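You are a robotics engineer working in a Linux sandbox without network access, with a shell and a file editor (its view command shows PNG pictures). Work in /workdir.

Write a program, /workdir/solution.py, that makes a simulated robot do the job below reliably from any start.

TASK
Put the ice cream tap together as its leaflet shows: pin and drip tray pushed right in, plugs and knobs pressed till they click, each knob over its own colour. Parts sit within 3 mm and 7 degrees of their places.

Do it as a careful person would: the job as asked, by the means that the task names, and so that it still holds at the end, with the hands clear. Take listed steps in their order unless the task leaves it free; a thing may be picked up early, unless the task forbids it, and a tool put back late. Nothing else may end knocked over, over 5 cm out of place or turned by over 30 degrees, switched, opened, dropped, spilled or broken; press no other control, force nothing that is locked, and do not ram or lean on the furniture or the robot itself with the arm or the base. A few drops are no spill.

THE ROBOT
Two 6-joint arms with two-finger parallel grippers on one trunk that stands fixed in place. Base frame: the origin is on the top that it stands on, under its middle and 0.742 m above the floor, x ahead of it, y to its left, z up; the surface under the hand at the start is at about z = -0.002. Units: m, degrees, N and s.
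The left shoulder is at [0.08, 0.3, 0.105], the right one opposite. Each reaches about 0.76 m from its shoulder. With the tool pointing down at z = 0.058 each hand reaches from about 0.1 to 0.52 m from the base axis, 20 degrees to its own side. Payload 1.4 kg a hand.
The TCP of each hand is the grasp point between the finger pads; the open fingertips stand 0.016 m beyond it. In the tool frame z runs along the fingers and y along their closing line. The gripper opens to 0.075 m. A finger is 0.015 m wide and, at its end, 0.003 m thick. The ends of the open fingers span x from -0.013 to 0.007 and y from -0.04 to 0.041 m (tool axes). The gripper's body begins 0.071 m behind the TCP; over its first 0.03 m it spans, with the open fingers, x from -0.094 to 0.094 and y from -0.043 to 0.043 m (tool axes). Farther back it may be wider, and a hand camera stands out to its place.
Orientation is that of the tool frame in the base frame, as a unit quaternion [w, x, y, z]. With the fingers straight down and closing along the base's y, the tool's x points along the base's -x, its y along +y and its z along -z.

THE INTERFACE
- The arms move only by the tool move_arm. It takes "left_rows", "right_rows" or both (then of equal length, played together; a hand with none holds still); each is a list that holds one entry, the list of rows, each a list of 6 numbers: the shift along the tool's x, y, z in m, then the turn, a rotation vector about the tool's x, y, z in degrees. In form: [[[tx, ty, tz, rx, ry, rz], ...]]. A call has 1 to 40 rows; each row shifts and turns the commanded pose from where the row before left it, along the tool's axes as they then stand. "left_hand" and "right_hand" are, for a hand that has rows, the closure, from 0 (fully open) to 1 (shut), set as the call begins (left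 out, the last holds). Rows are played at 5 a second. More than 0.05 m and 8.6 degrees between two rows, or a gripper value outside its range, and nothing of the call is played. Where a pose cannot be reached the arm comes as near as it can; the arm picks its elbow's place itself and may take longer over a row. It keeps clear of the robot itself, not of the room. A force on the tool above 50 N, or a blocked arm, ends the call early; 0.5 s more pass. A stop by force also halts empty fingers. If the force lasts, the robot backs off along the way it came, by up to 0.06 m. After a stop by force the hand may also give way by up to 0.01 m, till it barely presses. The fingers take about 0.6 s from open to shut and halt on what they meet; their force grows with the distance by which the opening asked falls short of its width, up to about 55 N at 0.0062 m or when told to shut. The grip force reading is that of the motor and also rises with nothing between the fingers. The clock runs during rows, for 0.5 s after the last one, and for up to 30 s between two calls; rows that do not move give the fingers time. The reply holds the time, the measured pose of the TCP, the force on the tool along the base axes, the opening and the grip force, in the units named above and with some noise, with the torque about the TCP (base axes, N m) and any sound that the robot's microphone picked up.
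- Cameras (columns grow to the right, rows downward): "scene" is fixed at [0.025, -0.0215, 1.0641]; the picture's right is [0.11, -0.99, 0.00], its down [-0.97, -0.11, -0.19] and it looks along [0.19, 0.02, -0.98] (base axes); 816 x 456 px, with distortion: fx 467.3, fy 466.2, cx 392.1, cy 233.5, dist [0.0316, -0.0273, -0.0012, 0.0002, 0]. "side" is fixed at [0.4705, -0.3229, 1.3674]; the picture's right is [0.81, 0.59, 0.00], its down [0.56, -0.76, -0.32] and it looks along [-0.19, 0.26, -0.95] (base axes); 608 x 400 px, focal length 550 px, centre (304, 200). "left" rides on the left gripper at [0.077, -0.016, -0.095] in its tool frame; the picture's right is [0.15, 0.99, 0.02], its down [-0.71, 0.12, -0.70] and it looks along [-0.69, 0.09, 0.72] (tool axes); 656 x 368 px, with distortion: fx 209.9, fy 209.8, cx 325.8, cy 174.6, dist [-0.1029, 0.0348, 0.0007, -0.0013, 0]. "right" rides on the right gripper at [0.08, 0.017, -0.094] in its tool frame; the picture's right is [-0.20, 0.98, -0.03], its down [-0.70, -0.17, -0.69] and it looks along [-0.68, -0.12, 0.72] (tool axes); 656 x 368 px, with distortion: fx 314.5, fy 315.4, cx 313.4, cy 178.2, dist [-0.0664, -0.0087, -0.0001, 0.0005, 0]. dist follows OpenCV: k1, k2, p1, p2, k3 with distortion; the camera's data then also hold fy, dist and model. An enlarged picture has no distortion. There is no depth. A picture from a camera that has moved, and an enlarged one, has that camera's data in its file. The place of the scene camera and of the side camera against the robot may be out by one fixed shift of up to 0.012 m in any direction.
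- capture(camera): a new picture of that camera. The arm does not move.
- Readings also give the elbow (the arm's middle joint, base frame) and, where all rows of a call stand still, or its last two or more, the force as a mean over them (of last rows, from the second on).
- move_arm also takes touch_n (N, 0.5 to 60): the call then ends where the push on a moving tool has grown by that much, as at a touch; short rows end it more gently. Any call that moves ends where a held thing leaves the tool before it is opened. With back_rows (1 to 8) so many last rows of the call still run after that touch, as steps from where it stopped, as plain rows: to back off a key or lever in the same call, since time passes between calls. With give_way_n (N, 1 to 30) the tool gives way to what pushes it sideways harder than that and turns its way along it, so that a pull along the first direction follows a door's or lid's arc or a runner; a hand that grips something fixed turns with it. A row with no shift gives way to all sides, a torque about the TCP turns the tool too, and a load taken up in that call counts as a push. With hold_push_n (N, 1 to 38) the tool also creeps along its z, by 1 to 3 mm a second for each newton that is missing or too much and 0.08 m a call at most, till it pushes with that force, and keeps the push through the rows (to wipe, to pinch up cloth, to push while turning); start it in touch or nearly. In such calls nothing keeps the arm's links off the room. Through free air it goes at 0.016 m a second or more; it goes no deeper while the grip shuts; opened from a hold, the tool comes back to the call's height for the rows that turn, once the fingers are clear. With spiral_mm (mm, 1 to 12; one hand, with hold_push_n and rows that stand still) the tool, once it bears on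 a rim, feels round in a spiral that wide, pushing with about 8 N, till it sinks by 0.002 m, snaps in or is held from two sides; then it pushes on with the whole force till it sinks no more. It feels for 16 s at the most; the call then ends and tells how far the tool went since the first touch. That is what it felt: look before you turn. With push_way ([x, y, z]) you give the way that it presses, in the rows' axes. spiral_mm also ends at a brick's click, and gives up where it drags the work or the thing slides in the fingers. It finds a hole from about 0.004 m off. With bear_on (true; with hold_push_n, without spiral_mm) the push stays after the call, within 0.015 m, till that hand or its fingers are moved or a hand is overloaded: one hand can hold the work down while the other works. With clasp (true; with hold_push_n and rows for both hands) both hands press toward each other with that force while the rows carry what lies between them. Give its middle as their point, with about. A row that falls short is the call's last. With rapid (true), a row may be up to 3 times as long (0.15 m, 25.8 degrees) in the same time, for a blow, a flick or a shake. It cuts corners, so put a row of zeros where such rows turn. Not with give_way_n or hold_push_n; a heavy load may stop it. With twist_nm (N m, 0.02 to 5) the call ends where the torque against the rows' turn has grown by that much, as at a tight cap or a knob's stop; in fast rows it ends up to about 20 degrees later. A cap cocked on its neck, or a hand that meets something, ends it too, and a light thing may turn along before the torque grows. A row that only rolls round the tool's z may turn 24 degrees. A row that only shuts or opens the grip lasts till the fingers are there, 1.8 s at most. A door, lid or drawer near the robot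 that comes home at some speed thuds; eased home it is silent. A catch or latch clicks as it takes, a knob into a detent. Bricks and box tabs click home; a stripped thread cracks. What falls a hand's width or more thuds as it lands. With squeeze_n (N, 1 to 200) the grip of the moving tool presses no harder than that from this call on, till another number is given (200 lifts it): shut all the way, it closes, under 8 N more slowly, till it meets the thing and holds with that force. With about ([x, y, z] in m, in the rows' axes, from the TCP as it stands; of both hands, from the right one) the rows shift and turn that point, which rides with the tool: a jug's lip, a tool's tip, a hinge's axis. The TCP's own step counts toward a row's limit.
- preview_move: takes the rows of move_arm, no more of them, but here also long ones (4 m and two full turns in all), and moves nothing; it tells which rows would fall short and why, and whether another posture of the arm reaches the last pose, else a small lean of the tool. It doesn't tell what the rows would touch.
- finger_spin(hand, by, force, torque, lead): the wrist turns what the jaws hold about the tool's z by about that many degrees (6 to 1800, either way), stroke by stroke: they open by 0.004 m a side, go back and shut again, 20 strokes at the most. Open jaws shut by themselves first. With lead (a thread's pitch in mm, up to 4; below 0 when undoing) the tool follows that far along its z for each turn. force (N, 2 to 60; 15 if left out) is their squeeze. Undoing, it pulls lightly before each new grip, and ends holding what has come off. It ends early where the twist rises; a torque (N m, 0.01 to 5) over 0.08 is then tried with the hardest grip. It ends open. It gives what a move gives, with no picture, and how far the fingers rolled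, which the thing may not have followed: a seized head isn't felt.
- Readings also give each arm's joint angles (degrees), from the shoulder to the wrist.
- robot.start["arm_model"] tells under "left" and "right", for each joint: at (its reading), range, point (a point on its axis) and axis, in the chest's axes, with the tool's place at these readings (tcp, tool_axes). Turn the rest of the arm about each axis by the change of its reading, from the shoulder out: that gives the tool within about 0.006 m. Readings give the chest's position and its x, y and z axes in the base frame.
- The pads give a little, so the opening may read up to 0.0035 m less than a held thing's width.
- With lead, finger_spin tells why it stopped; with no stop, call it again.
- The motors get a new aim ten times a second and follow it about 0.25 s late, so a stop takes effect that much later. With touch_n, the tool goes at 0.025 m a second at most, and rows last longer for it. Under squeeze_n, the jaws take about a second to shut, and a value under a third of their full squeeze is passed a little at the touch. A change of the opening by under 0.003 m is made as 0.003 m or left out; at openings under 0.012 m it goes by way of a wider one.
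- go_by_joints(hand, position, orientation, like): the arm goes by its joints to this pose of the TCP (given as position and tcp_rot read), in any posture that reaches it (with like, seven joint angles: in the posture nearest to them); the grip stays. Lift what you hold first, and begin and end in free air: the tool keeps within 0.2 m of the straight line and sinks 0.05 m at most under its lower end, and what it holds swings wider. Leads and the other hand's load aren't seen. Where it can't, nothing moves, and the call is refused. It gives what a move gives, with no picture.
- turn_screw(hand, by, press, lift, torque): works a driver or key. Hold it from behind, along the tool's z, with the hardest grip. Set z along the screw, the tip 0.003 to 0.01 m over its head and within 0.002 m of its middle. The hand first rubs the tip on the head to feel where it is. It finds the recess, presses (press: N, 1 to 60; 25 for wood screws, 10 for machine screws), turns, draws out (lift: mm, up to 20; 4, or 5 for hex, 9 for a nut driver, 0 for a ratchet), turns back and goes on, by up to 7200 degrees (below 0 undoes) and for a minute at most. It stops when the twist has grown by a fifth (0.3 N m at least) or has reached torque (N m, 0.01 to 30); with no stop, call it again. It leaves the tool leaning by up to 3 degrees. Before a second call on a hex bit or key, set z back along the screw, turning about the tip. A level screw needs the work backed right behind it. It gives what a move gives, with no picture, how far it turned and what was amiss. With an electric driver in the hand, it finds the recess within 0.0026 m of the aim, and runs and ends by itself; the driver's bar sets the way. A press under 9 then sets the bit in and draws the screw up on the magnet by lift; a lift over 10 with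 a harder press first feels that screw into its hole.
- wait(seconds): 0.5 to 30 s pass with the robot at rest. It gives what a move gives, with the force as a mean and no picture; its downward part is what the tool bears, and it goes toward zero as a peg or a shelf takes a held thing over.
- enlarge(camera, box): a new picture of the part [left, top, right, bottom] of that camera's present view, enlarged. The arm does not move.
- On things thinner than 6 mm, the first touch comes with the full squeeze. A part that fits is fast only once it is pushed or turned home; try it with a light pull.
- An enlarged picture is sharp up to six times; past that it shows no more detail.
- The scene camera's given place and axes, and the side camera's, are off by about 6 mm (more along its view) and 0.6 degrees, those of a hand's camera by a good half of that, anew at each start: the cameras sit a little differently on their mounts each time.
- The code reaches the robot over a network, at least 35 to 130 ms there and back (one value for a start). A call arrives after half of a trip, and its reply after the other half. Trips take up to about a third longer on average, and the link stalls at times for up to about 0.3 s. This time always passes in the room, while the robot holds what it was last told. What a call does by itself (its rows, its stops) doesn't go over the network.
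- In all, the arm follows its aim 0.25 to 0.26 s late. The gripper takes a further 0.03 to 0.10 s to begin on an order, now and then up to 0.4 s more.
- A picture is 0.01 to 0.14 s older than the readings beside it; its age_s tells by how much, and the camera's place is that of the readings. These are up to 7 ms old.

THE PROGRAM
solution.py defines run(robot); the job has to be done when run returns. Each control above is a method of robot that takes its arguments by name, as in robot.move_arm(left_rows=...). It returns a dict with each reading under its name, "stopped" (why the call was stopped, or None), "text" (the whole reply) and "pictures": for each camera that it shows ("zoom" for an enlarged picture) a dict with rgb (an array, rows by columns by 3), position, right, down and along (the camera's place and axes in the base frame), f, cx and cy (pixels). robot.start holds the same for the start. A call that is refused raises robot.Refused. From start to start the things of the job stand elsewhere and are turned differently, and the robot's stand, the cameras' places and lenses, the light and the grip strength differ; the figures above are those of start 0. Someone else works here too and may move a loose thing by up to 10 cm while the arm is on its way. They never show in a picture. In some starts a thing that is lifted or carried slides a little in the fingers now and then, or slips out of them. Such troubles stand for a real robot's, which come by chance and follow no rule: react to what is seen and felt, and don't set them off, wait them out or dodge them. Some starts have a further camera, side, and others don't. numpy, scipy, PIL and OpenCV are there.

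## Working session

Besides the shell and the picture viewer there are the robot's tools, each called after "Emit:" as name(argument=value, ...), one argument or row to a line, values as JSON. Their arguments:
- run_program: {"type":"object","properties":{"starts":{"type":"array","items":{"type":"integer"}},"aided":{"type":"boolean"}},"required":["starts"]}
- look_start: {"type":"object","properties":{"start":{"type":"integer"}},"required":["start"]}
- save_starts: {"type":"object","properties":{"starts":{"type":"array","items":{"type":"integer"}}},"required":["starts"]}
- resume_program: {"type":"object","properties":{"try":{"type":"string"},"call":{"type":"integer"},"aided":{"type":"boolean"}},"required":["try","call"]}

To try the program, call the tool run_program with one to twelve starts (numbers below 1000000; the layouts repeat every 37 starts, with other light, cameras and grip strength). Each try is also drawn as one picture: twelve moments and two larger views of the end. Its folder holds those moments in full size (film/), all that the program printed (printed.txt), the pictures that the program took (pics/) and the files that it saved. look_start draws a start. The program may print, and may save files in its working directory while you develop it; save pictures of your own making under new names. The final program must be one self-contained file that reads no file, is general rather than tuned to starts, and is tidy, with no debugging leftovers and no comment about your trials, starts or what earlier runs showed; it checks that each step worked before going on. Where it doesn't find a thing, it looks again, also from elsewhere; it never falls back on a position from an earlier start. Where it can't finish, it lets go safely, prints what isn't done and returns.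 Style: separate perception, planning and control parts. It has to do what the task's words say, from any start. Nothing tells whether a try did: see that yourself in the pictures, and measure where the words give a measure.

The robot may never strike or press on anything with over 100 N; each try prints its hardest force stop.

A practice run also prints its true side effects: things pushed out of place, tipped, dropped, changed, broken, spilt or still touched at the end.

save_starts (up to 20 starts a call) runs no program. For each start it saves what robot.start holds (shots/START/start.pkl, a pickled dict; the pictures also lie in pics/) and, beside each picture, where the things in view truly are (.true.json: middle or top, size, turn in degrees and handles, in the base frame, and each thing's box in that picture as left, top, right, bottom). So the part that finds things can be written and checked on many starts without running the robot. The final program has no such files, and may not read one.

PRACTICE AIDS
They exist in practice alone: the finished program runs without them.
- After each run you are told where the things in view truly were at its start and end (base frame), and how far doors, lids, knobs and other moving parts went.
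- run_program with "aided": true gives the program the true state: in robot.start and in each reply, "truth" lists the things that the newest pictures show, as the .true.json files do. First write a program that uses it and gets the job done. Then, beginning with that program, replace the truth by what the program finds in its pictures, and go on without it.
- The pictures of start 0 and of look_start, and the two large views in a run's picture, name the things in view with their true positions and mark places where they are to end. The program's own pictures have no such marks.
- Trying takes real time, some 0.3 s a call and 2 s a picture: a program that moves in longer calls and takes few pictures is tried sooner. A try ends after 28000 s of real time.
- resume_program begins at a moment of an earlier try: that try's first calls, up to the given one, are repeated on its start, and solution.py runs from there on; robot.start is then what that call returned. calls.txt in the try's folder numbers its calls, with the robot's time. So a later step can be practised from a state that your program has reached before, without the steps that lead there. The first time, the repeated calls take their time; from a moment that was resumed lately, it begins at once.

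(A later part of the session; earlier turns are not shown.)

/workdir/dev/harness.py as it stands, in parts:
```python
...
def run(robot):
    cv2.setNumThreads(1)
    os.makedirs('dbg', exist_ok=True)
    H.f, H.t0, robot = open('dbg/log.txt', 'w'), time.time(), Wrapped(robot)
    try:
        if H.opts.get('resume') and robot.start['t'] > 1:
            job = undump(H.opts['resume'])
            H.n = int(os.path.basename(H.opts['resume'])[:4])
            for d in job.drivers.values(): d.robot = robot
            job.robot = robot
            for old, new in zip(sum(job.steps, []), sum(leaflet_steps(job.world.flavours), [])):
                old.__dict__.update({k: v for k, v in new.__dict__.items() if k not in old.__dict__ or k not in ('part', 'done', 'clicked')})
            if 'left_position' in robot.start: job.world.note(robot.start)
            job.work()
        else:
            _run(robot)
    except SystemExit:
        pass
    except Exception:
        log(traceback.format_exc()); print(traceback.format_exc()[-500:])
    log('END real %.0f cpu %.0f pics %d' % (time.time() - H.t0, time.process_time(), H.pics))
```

Emit:
run_program(
  starts=[0,1,5,7],
)

```text
start 0: the program ran to its end; ended at 449 s after 310 calls; force stops 0; side effects: ice valve0 is still touched; picture: runs/010_start0/film.png
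truly, at the start (base frame, m): draw valve middle [0.157, 0.192, 0.041], turned -23.0 degrees; draw lever middle [0.191, 0.241, 0.03], turned 77.0 degrees; draw valve middle [0.434, 0.16, 0.041], turned 148.0 degrees; draw lever middle [0.126, -0.024, 0.03], turned -4.0 degrees; draw valve middle [0.331, -0.132, 0.041], turned 38.0 degrees; draw lever middle [0.505, -0.099, 0.03], turned -20.0 degrees; pivot pin middle [0.385, -0.19, 0.005], turned -172.0 degrees; drip tray middle [0.228, 0.001, 0.008], turned -73.0 degrees; lever knob middle [0.44, 0.299, 0.015], turned 136.0 degrees; lever knob middle [0.286, 0.232, 0.011], turned 29.0 degrees; lever knob middle [0.248, 0.164, 0.011], turned 163.0 degrees; bleed plug middle [0.197, -0.158, 0.017], turned 73.0 degrees; bleed plug middle [0.37, 0.171, 0.008], turned -67.0 degrees; spindle nut middle [0.287, 0.335, 0.009], turned 130.0 degrees; sump filter middle [0.356, 0.428, 0.026], turned 149.0 degrees; pump roller middle [0.301, -0.432, 0.055], turned 138.0 degrees
truly, at the end (base frame, m): draw valve middle [0.386, 0.02, 0.165], turned -117.0 degrees; draw lever middle [0.191, 0.241, 0.03], turned 77.0 degrees; draw valve middle [0.434, 0.16, 0.041], turned 148.0 degrees; draw lever middle [0.126, -0.024, 0.03], turned -4.0 degrees; draw valve middle [0.396, -0.033, 0.102], turned -8.0 degrees; draw lever middle [0.505, -0.099, 0.03], turned -20.0 degrees; pivot pin middle [0.385, -0.19, 0.005], turned -172.0 degrees; drip tray middle [0.228, 0.001, 0.008], turned -73.0 degrees; lever knob middle [0.44, 0.299, 0.015], turned 136.0 degrees; lever knob middle [0.286, 0.232, 0.011], turned 29.0 degrees; lever knob middle [0.248, 0.164, 0.011], turned 163.0 degrees; bleed plug middle [0.197, -0.158, 0.017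], turned 73.0 degrees; bleed plug middle [0.37, 0.171, 0.008], turned -67.0 degrees; ice cream tap middle [0.371, 0.017, 0.065], turned -79.0 degrees; leaflet middle [0.622, 0.066, 0.131], turned -79.0 degrees; spindle nut middle [0.287, 0.335, 0.009], turned 130.0 degrees
3, in run
    Job(robot).work()
    ~~~~~~~~~~~~~~~^^
  File "solution.py", line 2299, in work
    self.fill([seat for seat in step if not seat.part])
    ~~~~~~~~~^^^^^^^^^^^^^^^^^^^^^^^^^^^^^^^^^^^^^^^^^^
  File "solution.py", line 2277, in fill
    return self.insert(transfer.arm, transfer.seat)
           ~~~~~~~~~~~^^^^^^^^^^^^^^^^^^^^^^^^^^^^^
  File "solution.py", line 2221, in insert
    raise Setback('the %s does not go in' % part.kind.name)
<run_path>.Setback: the valve does not go in

start 1: the program ran to its end; ended at 172 s after 61 calls; force stops 0; side effects: none; picture: runs/010_start1/film.png
truly, at the start (base frame, m): draw valve middle [0.181, 0.241, 0.036], turned -163.0 degrees; draw lever middle [0.319, 0.325, 0.025], turned 22.0 degrees; draw valve middle [0.547, 0.313, 0.036], turned -54.0 degrees; draw lever middle [0.401, -0.09, 0.025], turned -33.0 degrees; draw valve middle [0.162, 0.124, 0.036], turned -24.0 degrees; draw lever middle [0.347, -0.235, 0.025], turned -171.0 degrees; pivot pin middle [0.399, -0.146, -0.001], turned -161.0 degrees; drip tray middle [0.216, 0.014, 0.002], turned -81.0 degrees; lever knob middle [0.389, 0.274, 0.005], turned -154.0 degrees; lever knob middle [0.369, 0.21, 0.009], turned 121.0 degrees; lever knob middle [0.45, 0.237, 0.005], turned 28.0 degrees; bleed plug middle [0.24, 0.357, 0.003], turned 159.0 degrees; bleed plug middle [0.24, 0.286, 0.003], turned -87.0 degrees; thumb nut middle [0.336, -0.343,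 0.093], turned -107.0 degrees; sump filter middle [0.432, 0.382, 0.021], turned 118.0 degrees; worn roller middle [0.314, -0.377, 0.049], turned 73.0 degrees
truly, at the end (base frame, m): draw valve middle [0.181, 0.241, 0.036], turned -163.0 degrees; draw lever middle [0.319, 0.325, 0.025], turned 22.0 degrees; draw valve middle [0.547, 0.313, 0.036], turned -54.0 degrees; draw lever middle [0.401, -0.09, 0.025], turned -33.0 degrees; draw valve middle [0.162, 0.124, 0.036], turned -24.0 degrees; draw lever middle [0.347, -0.235, 0.025], turned -171.0 degrees; pivot pin middle [0.399, -0.146, -0.001], turned -161.0 degrees; drip tray middle [0.216, 0.014, 0.002], turned -81.0 degrees; lever knob middle [0.389, 0.274, 0.005], turned -154.0 degrees; lever knob middle [0.369, 0.21, 0.009], turned 121.0 degrees; lever knob middle [0.45, 0.237, 0.005], turned 28.0 degrees; bleed plug middle [0.24, 0.357, 0.003], turned 159.0 degrees; bleed plug middle [0.24, 0.286, 0.003], turned -87.0 degrees; thumb nut middle [0.302, -0.455, 0.093], turned -107.0 degrees; thumb nut middle [0.336, -0.343, 0.093], turned -107.0 degrees; pump cover middle [0.319, -0.399, 0.067], turned -107.0 degrees
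(part.kind, part.middle(world.scale), part)
  File "solution.py", line 2072, in inspect
    sight = self.face(arm, points, unlike(sights, 48 * DEG), expected)
  File "solution.py", line 2016, in face
    if self.travel(arm, posture, make_way=postures is None):
       ~~~~~~~~~~~^^^^^^^^^^^^^^^^^^^^^^^^^^^^^^^^^^^^^^^^^
  File "solution.py", line 1996, in travel
    raise Setback('the %s arm did not get where it was sent' % arm.hand)
<run_path>.Setback: the left arm did not get where it was sent

start 5: the program ran to its end; ended at 469 s after 343 calls; force stops 0; side effects: ice valve1 is still touched; picture: runs/010_start5/film.png
truly, at the start (base frame, m): draw valve middle [0.268, 0.063, 0.039], turned -87.0 degrees; draw lever middle [0.177, 0.086, 0.029], turned -148.0 degrees; draw valve middle [0.418, -0.158, 0.039], turned -15.0 degrees; draw lever middle [0.46, 0.198, 0.029], turned -114.0 degrees; draw valve middle [0.511, 0.0, 0.039], turned -75.0 degrees; draw lever middle [0.367, 0.129, 0.029], turned -28.0 degrees; pivot pin middle [0.419, -0.242, 0.004], turned -162.0 degrees; drip tray middle [0.271, -0.089, 0.008], turned -78.0 degrees; lever knob middle [0.28, 0.118, 0.01], turned -168.0 degrees; lever knob middle [0.31, 0.156, 0.01], turned -49.0 degrees; lever knob middle [0.454, 0.14, 0.01], turned -131.0 degrees; bleed plug middle [0.243, 0.157, 0.008], turned -11.0 degrees; bleed plug middle [0.389, 0.248, 0.008], turned -32.0 degrees; sump filter middle [0.365, 0.316, 0.024], turned 131.0 degrees; thumb nut middle [0.391, -0.424, 0.101], turned -74.0 degrees; pump roller middle [0.339, -0.316, 0.01], turned 97.0 degrees
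truly, at the end (base frame, m): draw valve middle [0.268, 0.063, 0.039], turned -87.0 degrees; draw lever middle [0.177, 0.086, 0.029], turned -148.0 degrees; draw valve middle [0.408, -0.028, 0.154], turned -87.0 degrees; draw lever middle [0.46, 0.198, 0.029], turned -114.0 degrees; draw valve middle [0.396, 0.023, 0.098], turned 23.0 degrees; draw lever middle [0.367, 0.129, 0.029], turned -28.0 degrees; pivot pin middle [0.419, -0.242, 0.004], turned -162.0 degrees; drip tray middle [0.271, -0.089, 0.008], turned -78.0 degrees; lever knob middle [0.28, 0.118, 0.01], turned -168.0 degrees; lever knob middle [0.31, 0.156, 0.01], turned -49.0 degrees; lever knob middle [0.454, 0.14, 0.01], turned -131.0 degrees; bleed plug middle [0.243, 0.157, 0.008], turned -11.0 degrees; bleed plug middle [0.389, 0.248, 0.008], turned -32.0 degrees; ice cream tap middle [0.395, -0.031, 0.062], turned -76.0 degrees; leaflet middle [0.643, 0.032, 0.131], turned -76.0 degrees; spindle nut middle [0.307, 0.269, 0.007], turned 147.0 degrees
3, in run
    Job(robot).work()
    ~~~~~~~~~~~~~~~^^
  File "solution.py", line 2299, in work
    self.fill([seat for seat in step if not seat.part])
    ~~~~~~~~~^^^^^^^^^^^^^^^^^^^^^^^^^^^^^^^^^^^^^^^^^^
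  File "solution.py", line 2277, in fill
    return self.insert(transfer.arm, transfer.seat)
           ~~~~~~~~~~~^^^^^^^^^^^^^^^^^^^^^^^^^^^^^
  File "solution.py", line 2221, in insert
    raise Setback('the %s does not go in' % part.kind.name)
<run_path>.Setback: the valve does not go in

start 7: the program ran to its end; ended at 282 s after 129 calls; force stops 0; side effects: ice valve1 is still touched; picture: runs/010_start7/film.png
truly, at the start (base frame, m): draw valve middle [0.129, -0.004, 0.043], turned -144.0 degrees; draw lever middle [0.2, 0.015, 0.031], turned 111.0 degrees; draw valve middle [0.15, -0.068, 0.043], turned -97.0 degrees; draw lever middle [0.381, -0.384, 0.031], turned -70.0 degrees; draw valve middle [0.131, -0.148, 0.043], turned -176.0 degrees; draw lever middle [0.324, 0.089, 0.031], turned -40.0 degrees; pivot pin middle [0.439, -0.314, 0.004], turned -174.0 degrees; drip tray middle [0.253, -0.128, 0.008], turned -80.0 degrees; lever knob middle [0.453, 0.119, 0.01], turned -30.0 degrees; lever knob middle [0.431, 0.072, 0.01], turned -103.0 degrees; lever knob middle [0.355, 0.026, 0.01], turned -89.0 degrees; bleed plug middle [0.27, 0.103, 0.008], turned 82.0 degrees; bleed plug middle [0.403, 0.197, 0.008], turned -25.0 degrees; sump filter middle [0.438, 0.25, 0.025], turned 61.0 degrees; rinse jet middle [0.359, 0.333, 0.006], turned 102.0 degrees; rinse jet middle [0.316, 0.293, 0.006], turned 62.0 degrees
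truly, at the end (base frame, m): draw valve middle [0.129, -0.004, 0.043], turned -144.0 degrees; draw lever middle [0.2, 0.015, 0.031], turned 111.0 degrees; draw valve middle [0.434, -0.172, 0.11], turned 178.0 degrees; draw lever middle [0.381, -0.384, 0.031], turned -70.0 degrees; draw valve middle [0.131, -0.148, 0.043], turned -176.0 degrees; draw lever middle [0.324, 0.089, 0.031], turned -40.0 degrees; pivot pin middle [0.439, -0.314, 0.004], turned -174.0 degrees; drip tray middle [0.253, -0.128, 0.008], turned -80.0 degrees; lever knob middle [0.453, 0.119, 0.01], turned -30.0 degrees; lever knob middle [0.431, 0.072, 0.01], turned -103.0 degrees; lever knob middle [0.355, 0.026, 0.01], turned -89.0 degrees; bleed plug middle [0.27, 0.103, 0.008], turned 82.0 degrees; bleed plug middle [0.403, 0.197, 0.008], turned -25.0 degrees; ice cream tap middle [0.406, -0.117, 0.07], turned -79.0 degrees; leaflet middle [0.649, -0.069, 0.13], turned -80.0 degrees; pump roller middle [0.307, -0.407, 0.008], turned 141.0 degrees

    ~~~~~~~~~^^^^^^^^^^^^^^^^^^^^^^^^^^^^^^^^^^^^^^^^^^
  File "solution.py", line 2277, in fill
    return self.insert(transfer.arm, transfer.seat)
           ~~~~~~~~~~~^^^^^^^^^^^^^^^^^^^^^^^^^^^^^
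  File "solution.py", line 2214, in insert
    short, beside, turned = observe(0.6)
                            ~~~~~~~^^^^^
  File "solution.py", line 2191, in observe
    raise Setback('the %s is not seen in the fingers' % part.kind.name)
<run_path>.Setback: the valve is not seen in the fingers
```

```bash
cd /workdir && sed -i 's/print(traceback.format_exc()\[-500:\])/print(traceback.format_exc().strip().split("\\n")[-1])/' dev/harness.py; L=runs/010_start0/dbg/log.txt; awk '/CHECKPOINT/{n++} n>=2' $L | grep -v '  tap' | head -42 | cut -c1-150; echo; tail -32 runs/010_start1/dbg/log.txt | grep -E 'stock|travel|recog' | cut -c1-300; tail -1 runs/010_start1/dbg/calls.txt | cut -c1-900; grep -E 'held|offset' runs/010_start7/dbg/log.txt
```

```text
[102 214s] CHECKPOINT real 216 cpu 34 pics 32
[104 220s] travel right 3 [ 37.  24. -26.  68.   6. -10.] lack [-0.2 -0.5  0.6 -0.7  0.4 -0. ]
[105 222s] travel left 2 [-20.  13. -26.  82. -31. 111.] lack [ 0.   0.3 -0.6  0.7 -0.7  0.6]
[107 222s] seated 0.72 79 [0.012 0.898 0.365]
[113 229s]   feed 3.0 reached -0.7 push 2.8 behind 3.7 off [-0.3 -0.5  0.2  0.2 -0.3 -0.1]
[114 230s]   feed 6.0 reached 2.5 push 2.0 behind 5.0 off [-0.2 -0.4  0.1  0.3 -0.4 -0.1]
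[115 231s]   feed 9.0 reached 3.5 push 4.7 behind 8.5 off [ 0.1 -0.1 -0.1  0.2 -0.3 -0.1]
[116 232s]   feed 12.0 reached 3.9 push 5.8 behind 12.5 off [ 0.2 -0.2 -0.1  0.2 -0.5 -0.1]
[117 233s]   press 6 [-2.3 -2.8  1.6] [-1.1 -1.9 -4.4] [ 0.3 -0.  -0.2]
[118 235s]   press 11 [0.8 0.7 9.6] [-1.2 -2.2 -5.3] [ 0.3  0.2 -0. ]
[119 236s]   press 16 [ 1.  -0.6 12.4] [-1.8 -3.1 -6.4] [ 0.5  0.6 -0.1]
[124 240s] seated 0.73 82 [0.023 0.937 0.427]
[124 240s] CHECKPOINT real 242 cpu 37 pics 36
[124 240s] transfer valve [ 0.   0.  62.6] right 1.2 lean 40 False
[125 246s] travel right 3 [ 68.   9.  11.  35.  22. -26.] lack [ 0.4  0.6  0.1 -0.3  0.2 -0.6]
[126 246s] recognise valve 0.64 0 [0.163 0.194 0.039] (0.64, array([-1.5,  3.5,  0.9, -0.1,  0.1,  2.9]))
[132 255s] picked valve miss 0.5 width 24.5
[134 257s] held 0.55 103 [-1.4 -0.4  1.3 -0.8  3.7  0.7]
[135 264s] travel left 2 [ 25. -25.   0.  75.   0.   0.] lack [ 1.1 -0.3  0.1 -0.1 -0.4  0.3]
[136 269s] travel right 11 [ 52.  17. -17.  55. -28.  34.] lack [-0.2 -1.   0.3 -0.9 -0.8  0.6]
[137 275s] travel left 2 [ -5.   4.  -5.  79. -41.  93.] lack [-0.2  0.1 -0.3  0.1 -0.8  0.4]
[139 275s] held 0.41 160 [ 3.2  0.5 -2.3  0.4 -3.3 -0.5]
[139 275s] offset [58.28   5.826  2.206]
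[146 284s] settled 1.5
[148 284s] held 0.45 157 [ 0.7 -0.  -0.3  0.2 -0.8 -0.2]
[148 284s] offset [52.997  1.09   0.636]
[149 287s]   feed 2.0 reached 2.7 push -6.2 behind -0.8 off [ 0.9 -0.5 -0.8  0.3 -0.3 -0.3]
[150 288s]   feed 3.9 reached 1.4 push -5.2 behind 1.7 off [ 0.8  0.9 -0.7 -0.2 -0.2 -0.1]
[151 289s]   feed 5.9 reached 1.3 push -1.6 behind 4.8 off [ 0.4  0.7 -0.4 -0.3 -0.2 -0.1]
[152 290s]   feed 8.4 reached 1.8 push -2.1 behind 8.0 off [-0.5  0.2  0.4 -0.5 -0.3  0.2]
[153 291s]   feed 11.3 reached 4.6 push -0.4 behind 9.7 off [-0.1  0.3  0.1 -0.3  0.   0.2]
[154 292s]   feed 14.8 reached 13.5 push 0.1 behind 5.9 off [-0.1 -0.1  0.1  0.2  0.2  0. ]
[155 293s]   feed 18.7 reached 18.4 push -0.1 behind 6.3 off [-0.   0.2  0.   0.2  0.3 -0.1]
[156 294s]   feed 23.7 reached 27.4 push -0.9 behind 2.6 off [-0.4  0.5  0.3  0.3  0.4 -0.1]
[157 295s]   feed 28.6 reached 30.2 push -0.9 behind 0.9 off [-0.2 -1.   0.2  0.2  0.  -0.1]
[158 296s]   feed 33.5 reached 32.8 push -1.1 behind 1.6 off [-0.1 -0.4  0.1 -0.   0.1 -0.1]
[159 297s]   feed 38.5 reached 37.9 push -1.0 behind 2.1 off [ 0.2 -0.4 -0.2 -0.2 -0.3  0.3]
[160 298s]   feed 43.4 reached 42.9 push -1.0 behind 2.5 off [ 0.4 -0.3 -0.3 -0.2 -0.2  0.2]
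[161 300s]   feed 48.3 reached 44.1 push -1.0 behind 6.7 off [ 0.  -0.4 -0.  -0.1 -0.2  0.3]
[162 300s]   feed 53.2 reached 48.5 push -2.1 behind 9.7 off [ 0.1  0.2 -0.1 -0.2 -0.3  0.2]
[163 302s]   feed 54.7 reached 52.6 push -1.3 behind 7.9 off [ 0.3 -0.2 -0.2 -0.1 -0.2  0.2]
[164 303s]   feed 54.7 reached 52.7 push -3.2 behind 7.8 off [ 0.5  0.3 -0.5 -0.1 -0.2  0. ]

[56 124s] stock [('drip ', 0.47), ('valve', 0.71), ('valve', 0.66), ('plug', 0.76), ('plug', 0.64), ('vanil', 0.44), ('berry', 0.68), ('cocoa', 0.73), ('pin', 0.53), ('lever', 0.52), ('lever', 0.5), ('lever', 0.37)]
[57 160s] travel left 2 [-66.  36. -28.  62. -48. -26.] lack [-0.3  0.5  0.1 -0.7 -0.8 -0.6]
[59 163s] travel right 2 [-25. -25.   0.  75.  -0.  -0.] lack [-0.  -0.2 -0.3  0.3  0.2 -0.4]
[60 168s] travel right 2 [-25. -25.   0.  75.  -0.  -0.] lack [-0.  -0.2 -0.3  0.3  0.2 -0.4]
[61 172s] travel left 2 [-79.  39. -30.  53. -22. -88.] lack [ -4.1   1.7  -1.4  -2.2   8.  -18.2]
    if self.travel(arm, posture, make_way=postures is None):
  File "solution.py", line 1996, in travel
61 move_arm t: 171.6 | left_position: [0.0778, -0.2181, 0.1578] | left_tcp_rot: [-0.17, 0.099, 0.937, -0.287] | left_force: [0.2, -1.6, 1.9] | left_torque: [0.0, 0.01, -0.05] | left_width: 0.0751 | left_finger_force: 0.0 | left_joint angles: [74.8, 37.1, 0.0, 60.7, 55.7, 60.3, 69.8] | left_elbow: [0.1068, 0.127, 0.3159] | left hand out of reach, approached as far as the arm can: row 9 (row 9: the arm would meet the other arm; short by 0.011 m and 6.0 degrees) | right_position: [0.2661, -0.3963, 0.2876] | right_tcp_rot: [0.332, 0.207, 0.917, -0.074] | right_force: [1.3, 0.8, 1.6] | right_torque: [-0.03, 0.04, -0.06] | right_width: 0.0751 | right_finger_force: 0.1 | right_joint angles: [-25.0, -24.9, 0.0, 90.6, 74.5, 90.1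, 0.3] | right_elbow: [-0.0229, -0.261, 0.344] | left joints allow a turn about the tool's z of: [70.0, -40.0] | chest position: [0.0001, -0.0001, 0.1048] | chest axes: [[
[91 242s] held 0.48 95 [ 1.6 -0.1 -1.8 -0.4 -0.5  0.2]
[95 251s] held 0.47 145 [-0.   0.  -0.1  0.1  0.2 -0.1]
[95 251s] offset [59.15   3.981  1.795]
[103 258s] held 0.49 148 [ 0.1 -0.1 -0.3  0.1 -0.1  0. ]
[103 258s] offset [57.358  0.865  0.343]
[110 264s] held 0.43 146 [-0.1  0.1  0.3  0.   0.   0. ]
[110 264s] offset [52.942  0.853  0.484]
[129 282s] held 0.29 56 [ 0.9 -0.1  1.7 -0.4  0.1  0.2]
[129 282s] offset [-0.075  0.463  0.251]
```

```bash
cd /workdir && grep -E 'held|offset' runs/010_start0/dbg/log.txt | sed -n '13,24p'; python3 -c "
import numpy as np
np.set_printoptions(precision=2,suppress=True,linewidth=200)
D=np.loadtxt('runs/010_start0/dbg/joints.txt');D=D[D[:,1]==1]
for a,b in zip(D,D[1:]):
    if 136<=b[0]<=166: print(int(b[0]),' | '.join('%5.2f %5.2f'%(b[8+j]-a[8+j],b[2+j]-b[8+j]) for j in range(6)))
"
```

```text
[167 304s] held 0.41 76 [-2.3 -0.4  0.5 -0.7  4.5  0.5]
[167 304s] offset [2.982 4.597 4.373]
[179 316s] held 0.43 160 [ 1.7  0.3 -0.3  0.7 -3.7 -0.6]
[179 316s] offset [59.283  0.597  0.707]
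[187 324s] held 0.43 158 [ 0.3 -0.   0.1  0.1 -0.5 -0.1]
[187 324s] offset [55.082  0.949  0.578]
[194 330s] held 0.42 160 [ 0.5  0.6 -0.8  0.  -0.1 -0. ]
[194 330s] offset [55.716  2.184  0.241]
[201 337s] held 0.44 158 [-0.1 -0.1  0.2 -0.  -0.1 -0.3]
[201 337s] offset [54.614  0.897  0.187]
[220 357s] held 0.35 70 [-1.8 -0.1  0.5 -0.2  3.5  0.1]
[220 357s] offset [-0.145  3.957  3.584]
136 -21.79 -0.19 | -9.01 -0.98 | -7.91  0.32 | 15.98 -0.86 | -47.01 -0.79 | 56.03  0.59
140 -0.88 -0.24 | -0.07 -0.27 |  0.25 -0.74 | -0.23 -0.10 |  0.08  0.11 |  0.61  0.55
141 -1.05 -0.10 |  0.52  0.67 | -1.42 -1.36 |  0.78  0.57 |  1.88  0.00 |  0.52  0.58
142  0.10 -0.05 |  1.41  0.19 | -1.18 -0.79 |  1.12  0.12 | -0.12  0.02 |  0.17  0.44
143 -0.01  0.02 | -0.01 -0.27 | -0.00 -0.22 |  0.01 -0.35 |  0.00  0.04 | -0.01  0.31
144  0.06  0.02 |  0.02 -0.76 | -0.06  0.41 |  0.06 -0.88 | -0.03  0.10 |  0.06  0.12
145  0.01  0.01 | -0.13 -1.12 |  0.72  0.32 | -0.67 -0.74 |  0.08  0.08 |  0.02 -0.09
146 -0.13  0.14 | -0.25 -1.24 | -0.01  0.24 |  0.11 -0.71 |  0.19 -0.13 | -0.23 -0.07
149  0.04 -0.12 |  0.07 -0.92 | -0.06 -0.44 |  0.28 -0.38 |  0.08  0.44 |  0.02  0.02
150 -0.07 -0.31 | -0.02 -0.70 | -0.25 -0.26 | -0.04 -0.52 |  0.52  0.48 |  0.02  0.09
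151 -0.10 -0.39 | -0.03 -0.47 |  0.04  0.00 | -0.12 -0.64 |  0.14  0.39 | -0.08  0.25
152 -0.23 -0.25 | -0.04 -0.23 |  0.21  0.25 | -0.37 -0.55 |  0.22  0.08 |  0.04  0.36
153  0.06 -0.18 |  0.13 -0.19 |  0.33  0.55 | -0.06 -0.71 | -0.05 -0.19 |  0.15  0.32
154  0.08 -0.17 | -0.06 -0.27 |  2.03 -0.13 | -1.55 -0.20 | -0.31 -0.15 |  0.08  0.21
155  0.06 -0.21 | -0.01 -0.71 |  1.09  0.70 | -0.91 -0.98 | -0.01 -0.09 | -0.03  0.14
156 -0.00 -0.23 |  0.01 -1.34 |  1.98  0.90 | -1.79 -1.17 |  0.01 -0.04 |  0.05  0.02
157 -0.10 -0.14 | -0.79 -1.32 |  1.91  0.52 | -1.63 -0.90 | -0.00  0.01 | -0.22  0.13
158  0.02 -0.06 | -0.02 -1.40 |  0.59  0.84 | -0.57 -1.23 |  0.18 -0.11 | -0.05  0.29
159  0.06 -0.04 | -0.62 -0.96 |  2.18  0.24 | -2.01 -0.70 | -0.11 -0.13 |  0.28  0.17
160  0.01 -0.01 | -0.05 -0.55 |  1.15 -0.30 | -1.04 -0.28 |  0.10 -0.24 | -0.07  0.12
161 -0.02  0.04 |  0.14 -0.32 |  0.07  0.27 | -0.12 -0.87 | -0.11 -0.24 |  0.09 -0.01
162  0.08  0.02 | -0.10 -0.01 |  1.20  0.40 | -1.25 -0.94 |  0.01 -0.26 | -0.08 -0.06
163 -0.01  0.01 |  0.01  0.29 |  0.85 -0.51 | -0.70 -0.13 | -0.01 -0.26 |  0.02 -0.13
164  0.08 -0.07 |  0.01  0.57 |  0.01 -0.98 | -0.01  0.26 | -0.01 -0.25 | -0.05 -0.16
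165  0.03  0.11 | -0.01 -1.23 | -0.08  0.32 |  0.10 -0.81 | -0.02 -0.11 |  0.03 -0.10
```

```bash
cd /workdir && python3 -c "
import numpy as np
np.set_printoptions(precision=2,suppress=True,linewidth=200)
D=np.loadtxt('runs/010_start5/dbg/joints.txt')
for h in (0,1):
  E=D[D[:,1]==h]
  if h==1:
   for a,b in zip(E,E[1:]):
    if 205<=b[0]<=243: print(int(b[0]),' | '.join('%5.2f %5.2f'%(b[8+j]-a[8+j],b[2+j]-b[8+j]) for j in range(6)))
   print(b[8:14])
"; grep -E '^\[(20[5-9]|2[1-4][0-9]) ' runs/010_start5/dbg/log.txt | grep -E 'offset|settled'
```

```text
205 -0.11  0.06 | -0.04 -0.44 |  0.39  0.89 | -0.36 -1.20 |  0.28  0.44 | -0.27  0.10
206  0.06  0.04 |  0.05 -0.61 |  1.29  1.02 | -1.17 -1.30 | -0.08  0.58 |  0.07  0.14
207 -0.00  0.03 | -0.03 -0.84 |  1.88  0.61 | -1.72 -0.92 |  0.03  0.69 | -0.21  0.41
208  0.01  0.02 | -0.16 -0.99 |  0.62  0.75 | -0.60 -1.03 |  0.00  0.79 |  0.11  0.57
209 -0.05  0.08 | -0.60 -0.59 |  1.86  0.17 | -1.75 -0.49 |  0.08  0.81 |  0.12  0.63
210  0.08  0.06 | -0.10 -0.12 |  0.24  0.47 | -0.29 -0.73 |  0.04  0.79 | -0.05  0.75
211 -0.09  0.14 |  0.12  0.22 |  0.61  0.67 | -0.51 -0.98 |  0.13  0.65 |  0.12  0.75
212  0.03  0.19 |  0.09  0.46 |  1.39  0.36 | -1.42 -0.68 | -0.11  0.61 |  0.01  0.74
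213  0.17  0.08 |  0.50  0.23 |  1.11  0.43 | -1.13 -0.77 | -0.08  0.65 |  0.12  0.62
214 -0.12  0.10 |  0.05 -0.01 |  0.15  0.97 | -0.22 -1.27 |  0.03  0.66 |  0.00  0.51
215 -0.05  0.17 |  0.03 -0.29 |  0.08  1.30 | -0.11 -1.54 | -0.01  0.67 |  0.07  0.33
216  0.10  0.23 | -0.24 -1.03 |  0.37  0.67 | -0.39 -0.70 | -0.08 -0.45 |  0.02  0.51
219 -0.06  0.28 | -0.05 -1.01 | -0.06 -0.52 |  0.15  0.42 | -0.06 -0.38 | -0.07  0.57
220  0.06  0.25 | -0.16 -0.85 | -2.35 -0.62 |  2.51  0.32 |  0.07 -0.38 |  0.10  0.52
221 -0.03  0.25 |  0.10 -0.78 | -1.79 -0.23 |  1.66 -0.16 | -0.03 -0.33 |  0.06  0.40
222 -0.05  0.29 | -0.01 -0.64 | -0.77 -0.41 |  0.78 -0.11 |  0.03 -0.31 | -0.05  0.32
223 -0.04  0.36 |  0.00 -0.43 | -1.31 -0.66 |  1.15  0.09 |  0.06 -0.34 | -0.04  0.27
224  0.07  0.35 |  0.05 -0.17 | -1.64 -0.69 |  1.51  0.10 | -0.09 -0.27 |  0.03  0.18
225  0.08  0.25 | -0.07  0.30 | -1.02 -1.17 |  0.98  0.46 | -0.11 -0.08 |  0.02  0.07
226 -0.15  0.29 |  0.45  0.49 | -2.50 -0.65 |  1.95  0.21 |  0.18 -0.06 | -0.11  0.05
227  0.04  0.28 |  0.24  0.64 | -0.47 -1.23 |  0.41  0.90 |  0.02 -0.05 | -0.15  0.18
228 -0.05  0.31 |  0.61  0.43 | -2.50 -0.91 |  2.42  0.54 |  0.09 -0.13 | -0.04  0.34
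231  0.01  0.22 |  0.05  0.01 | -0.05  0.55 |  0.07 -0.79 | -0.14  0.11 |  0.10  0.32
232  0.00  0.12 | -0.16 -0.25 |  1.61  0.39 | -1.45 -0.67 | -0.00  0.36 |  0.00  0.29
233 -0.05  0.07 |  0.03 -0.54 | -0.06  0.30 |  0.07 -0.62 |  0.17  0.43 |  0.01  0.26
234  0.00  0.02 |  0.00 -0.82 | -0.03  0.24 |  0.02 -0.59 |  0.00  0.51 |  0.00  0.22
235 -0.08  0.05 | -0.08 -1.03 | -0.05  0.23 | -0.04 -0.52 |  0.05  0.53 |  0.03  0.16
236  0.02  0.06 | -0.06 -1.18 |  0.04  0.17 | -0.04 -0.42 |  0.12  0.44 | -0.08  0.16
239 -0.06  0.06 | -0.45 -1.07 |  0.10  0.74 | -0.18 -0.74 | -0.07  0.37 |  0.06  0.13
240 -0.00  0.06 | -0.27 -0.66 |  0.79  0.28 | -0.38 -0.47 | -0.01  0.31 | -0.10  0.19
241  0.06  0.01 |  0.05 -0.39 | -0.06  0.50 |  0.03 -0.76 | -0.03  0.29 |  0.05  0.20
242 -0.02 -0.03 | -0.01 -0.12 |  0.14  0.77 | -0.28 -0.95 |  0.02  0.24 |  0.08  0.13
243 -0.08  0.02 |  0.03  0.07 |  0.97  0.35 | -0.78 -0.59 |  0.09  0.11 | -0.14  0.20
[ 41.05  14.69 -11.62  53.77 -16.33  21.76]
[218 357s] offset [-0.573  4.152  2.888]
[230 368s] offset [58.837  0.414  0.279]
[236 375s] settled 1.4
[238 375s] offset [53.559  1.135  0.209]
```

```bash
cd /workdir && ls && wc -l src/*.py dev/*.py && cat build.py && cat dev/harness.py
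```

```text
build.py
dev
pics
runs
shots
solution.py
src
start0
tmp
   203 src/a_geometry.py
   178 src/b_shapes.py
   126 src/c_models.py
   278 src/d_fit.py
   212 src/e_calibration.py
   257 src/f_table.py
   239 src/g_world.py
   343 src/h_planning.py
   117 src/i_control.py
   349 src/j_job.py
    44 dev/basic.py
   130 dev/harness.py
    12 dev/m.py
    13 dev/mont.py
    44 dev/off.py
    64 dev/shapefit.py
  2433 dev/sol.py
     5 dev/sv.py
    20 dev/tri.py
     6 dev/vis.py
  5073 total
"""python3 build.py [final] [key=value ...]"""
import sys,glob,re,ast
final='final' in sys.argv
opts={a.split('=')[0]:(int(a.split('=')[1]) if a.split('=')[1].isdigit() else a.split('=')[1]) for a in sys.argv[1:] if '=' in a}
parts=[]
for f in sorted(glob.glob('/workdir/src/*.py')):
    L=[l for l in open(f).read().split('\n') if not re.match(r'from [a-z]_\w+ import \*',l) and not (final and l.endswith('# DEV'))]
    parts.append('\n'.join(L).strip('\n'))
s='\n\n\n'.join(parts)+'\n'
if not final:
    s="import os\nos.environ['OMP_NUM_THREADS']=os.environ['OPENBLAS_NUM_THREADS']='1'\n"+s+open('/workdir/dev/harness.py').read().replace('__OPTS__',repr(opts))
    open('/workdir/dev/sol.py','w').write(s)
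ast.parse(s)
if 'lib' not in sys.argv: open('/workdir/solution.py','w').write(s)
print(len(s.split('\n')),'lines')

# ---- DEV harness ----
import pickle, os, sys, time, traceback, types, gzip
np.set_printoptions(precision=3, suppress=True, linewidth=220)
H = types.SimpleNamespace(n=0, t=0.0, f=None, t0=time.time(), pics=0, opts=__OPTS__, seats=0)


def log(*a):
    if H.f: print(f'[{H.n} {H.t:.0f}s]', *a, file=H.f, flush=True)
    else: print(*a)


class _P(pickle.Pickler):
    def persistent_id(self, o):
        if isinstance(o, Kind): return ('kind', o.name)
        if isinstance(o, Wrapped): return ('robot', 0)
        if isinstance(o, type) and globals().get(o.__name__) is o and o.__module__ == World.__module__: return ('cls', o.__name__)
        return None
    def reducer_override(self, o):
        if isinstance(o, np.ndarray) and o.dtype == np.float32 and o.ndim == 3 and o.shape[2] == 3 and o.size > 50000:
            return np.asarray, (o.astype(np.float16), 'float32')
        return NotImplemented


class _U(pickle.Unpickler):
    def persistent_load(self, k):
        return {x.name: x for x in STOCK}[k[1]] if k[0] == 'kind' else None if k[0] == 'robot' else globals()[k[1]]


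def dump(tag, o):
    if H.f:
        with open(f'dbg/{H.n:04d}_{tag}.pkl', 'wb') as f: _P(f).dump(o)


def undump(path):
    return _U(open(path, 'rb')).load()


def slim(world):
    w = copy.copy(world)
    if w.overview: w.overview = types.SimpleNamespace(blockers=w.overview.blockers)
    return w


def checkpoint(job):
    o = job.world.overview
    job.world.overview = slim(job.world).overview
    dump('ck', job)
    job.world.overview = o
    log('CHECKPOINT real %.0f cpu %.0f pics %d' % (time.time() - H.t0, time.process_time(), H.pics))
    if H.seats >= H.opts.get('stop', 999): raise SystemExit
    H.seats += 1


def show(tag, views, nodes):
    if not H.f and not H.opts.get('show'): return
    out = []
    for view in views:
        im = np.ascontiguousarray(np.clip(view.rgb[..., ::-1], 0, 255).astype(np.uint8))
        for node in nodes:
            if node.traced:
                t = Trace(view, node, nodes, 1.2 * MM)
                if len(t.points): t.measure(0.4 * MM)
                for p, f in zip(t.pixels, t.fit): cv2.circle(im, tuple(int(x) for x in p * 16), 22, (0, 255, 0) if f > .25 else (0, 0, 255), -1, cv2.LINE_AA, 4)
        out.append(cv2.resize(im, None, fx=480 / im.shape[0], fy=480 / im.shape[0], interpolation=cv2.INTER_AREA)[:480])
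    cv2.imwrite(f'dbg/{H.n:04d}_{tag}.jpg' if H.f else H.opts['show'], np.hstack(out))


def trace_joints(d, batch):
    if H.f:
        before = d.arm.kinematics.solve(batch[max(len(batch) - 3, 0)])[0]
        with open('dbg/joints.txt', 'a') as f: print(H.n, int(d.arm.hand == 'right'), *(np.r_[d.aimed, d.arm.q, before] / DEG).round(3), *d.arm.force, file=f)


def show_map(world):
    h = world.heights()
    im = cv2.applyColorMap(np.clip(h / .28 * 255, 0, 255).astype(np.uint8), cv2.COLORMAP_TURBO)
    im[h < .002] = 225; im[(h < .002) & world.covered] = 170
    cv2.imwrite(f'dbg/{H.n:04d}_map.png' if H.f else 'tmp/m.png', im[60:368, 72:580][::-1, ::-1])


class Wrapped:
    def __init__(self, robot):
        self.robot, self.start, self.Refused = robot, robot.start, robot.Refused
        self.calls = open('dbg/calls.txt', 'w')

    def __getattr__(self, name):
        def call(**k):
            r = getattr(self.robot, name)(**k)
            H.n += 1; H.t = r.get('t', H.t); H.pics += name in ('enlarge', 'capture')
            print(H.n, name, r['text'].replace('\n', ' | '), file=self.calls, flush=True)
            extra = {a: b for a, b in r.items() if not a.startswith(('left', 'right', 'chest')) and a not in ('t', 'text', 'pictures') and b}
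            if extra: log('!!', name, extra)
            return r
        return call


def _spied(name):
    plain = getattr(World, name)
    def spy(self, *a, **k):
        if H.opts.get('spy', 1): dump(name, (slim(self), a, k))
        return plain(self, *a, **k)
    setattr(World, name, spy)


for _name in ('recognise', 'watch_held', 'watch_seated'): _spied(_name)
_run = run


def run(robot):
    cv2.setNumThreads(1)
    os.makedirs('dbg', exist_ok=True)
    H.f, H.t0, robot = open('dbg/log.txt', 'w'), time.time(), Wrapped(robot)
    try:
        if H.opts.get('resume') and robot.start['t'] > 1:
            job = undump(H.opts['resume'])
            H.n = int(os.path.basename(H.opts['resume'])[:4])
            for d in job.drivers.values(): d.robot = robot
            job.robot = robot
            for old, new in zip(sum(job.steps, []), sum(leaflet_steps(job.world.flavours), [])):
                old.__dict__.update({k: v for k, v in new.__dict__.items() if k not in old.__dict__ or k not in ('part', 'done', 'clicked')})
            if 'left_position' in robot.start: job.world.note(robot.start)
            job.work()
        else:
            _run(robot)
    except SystemExit:
        pass
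    except Exception:
        log(traceback.format_exc()); print(traceback.format_exc().strip().split("\n")[-1])
    log('END real %.0f cpu %.0f pics %d' % (time.time() - H.t0, time.process_time(), H.pics))
```

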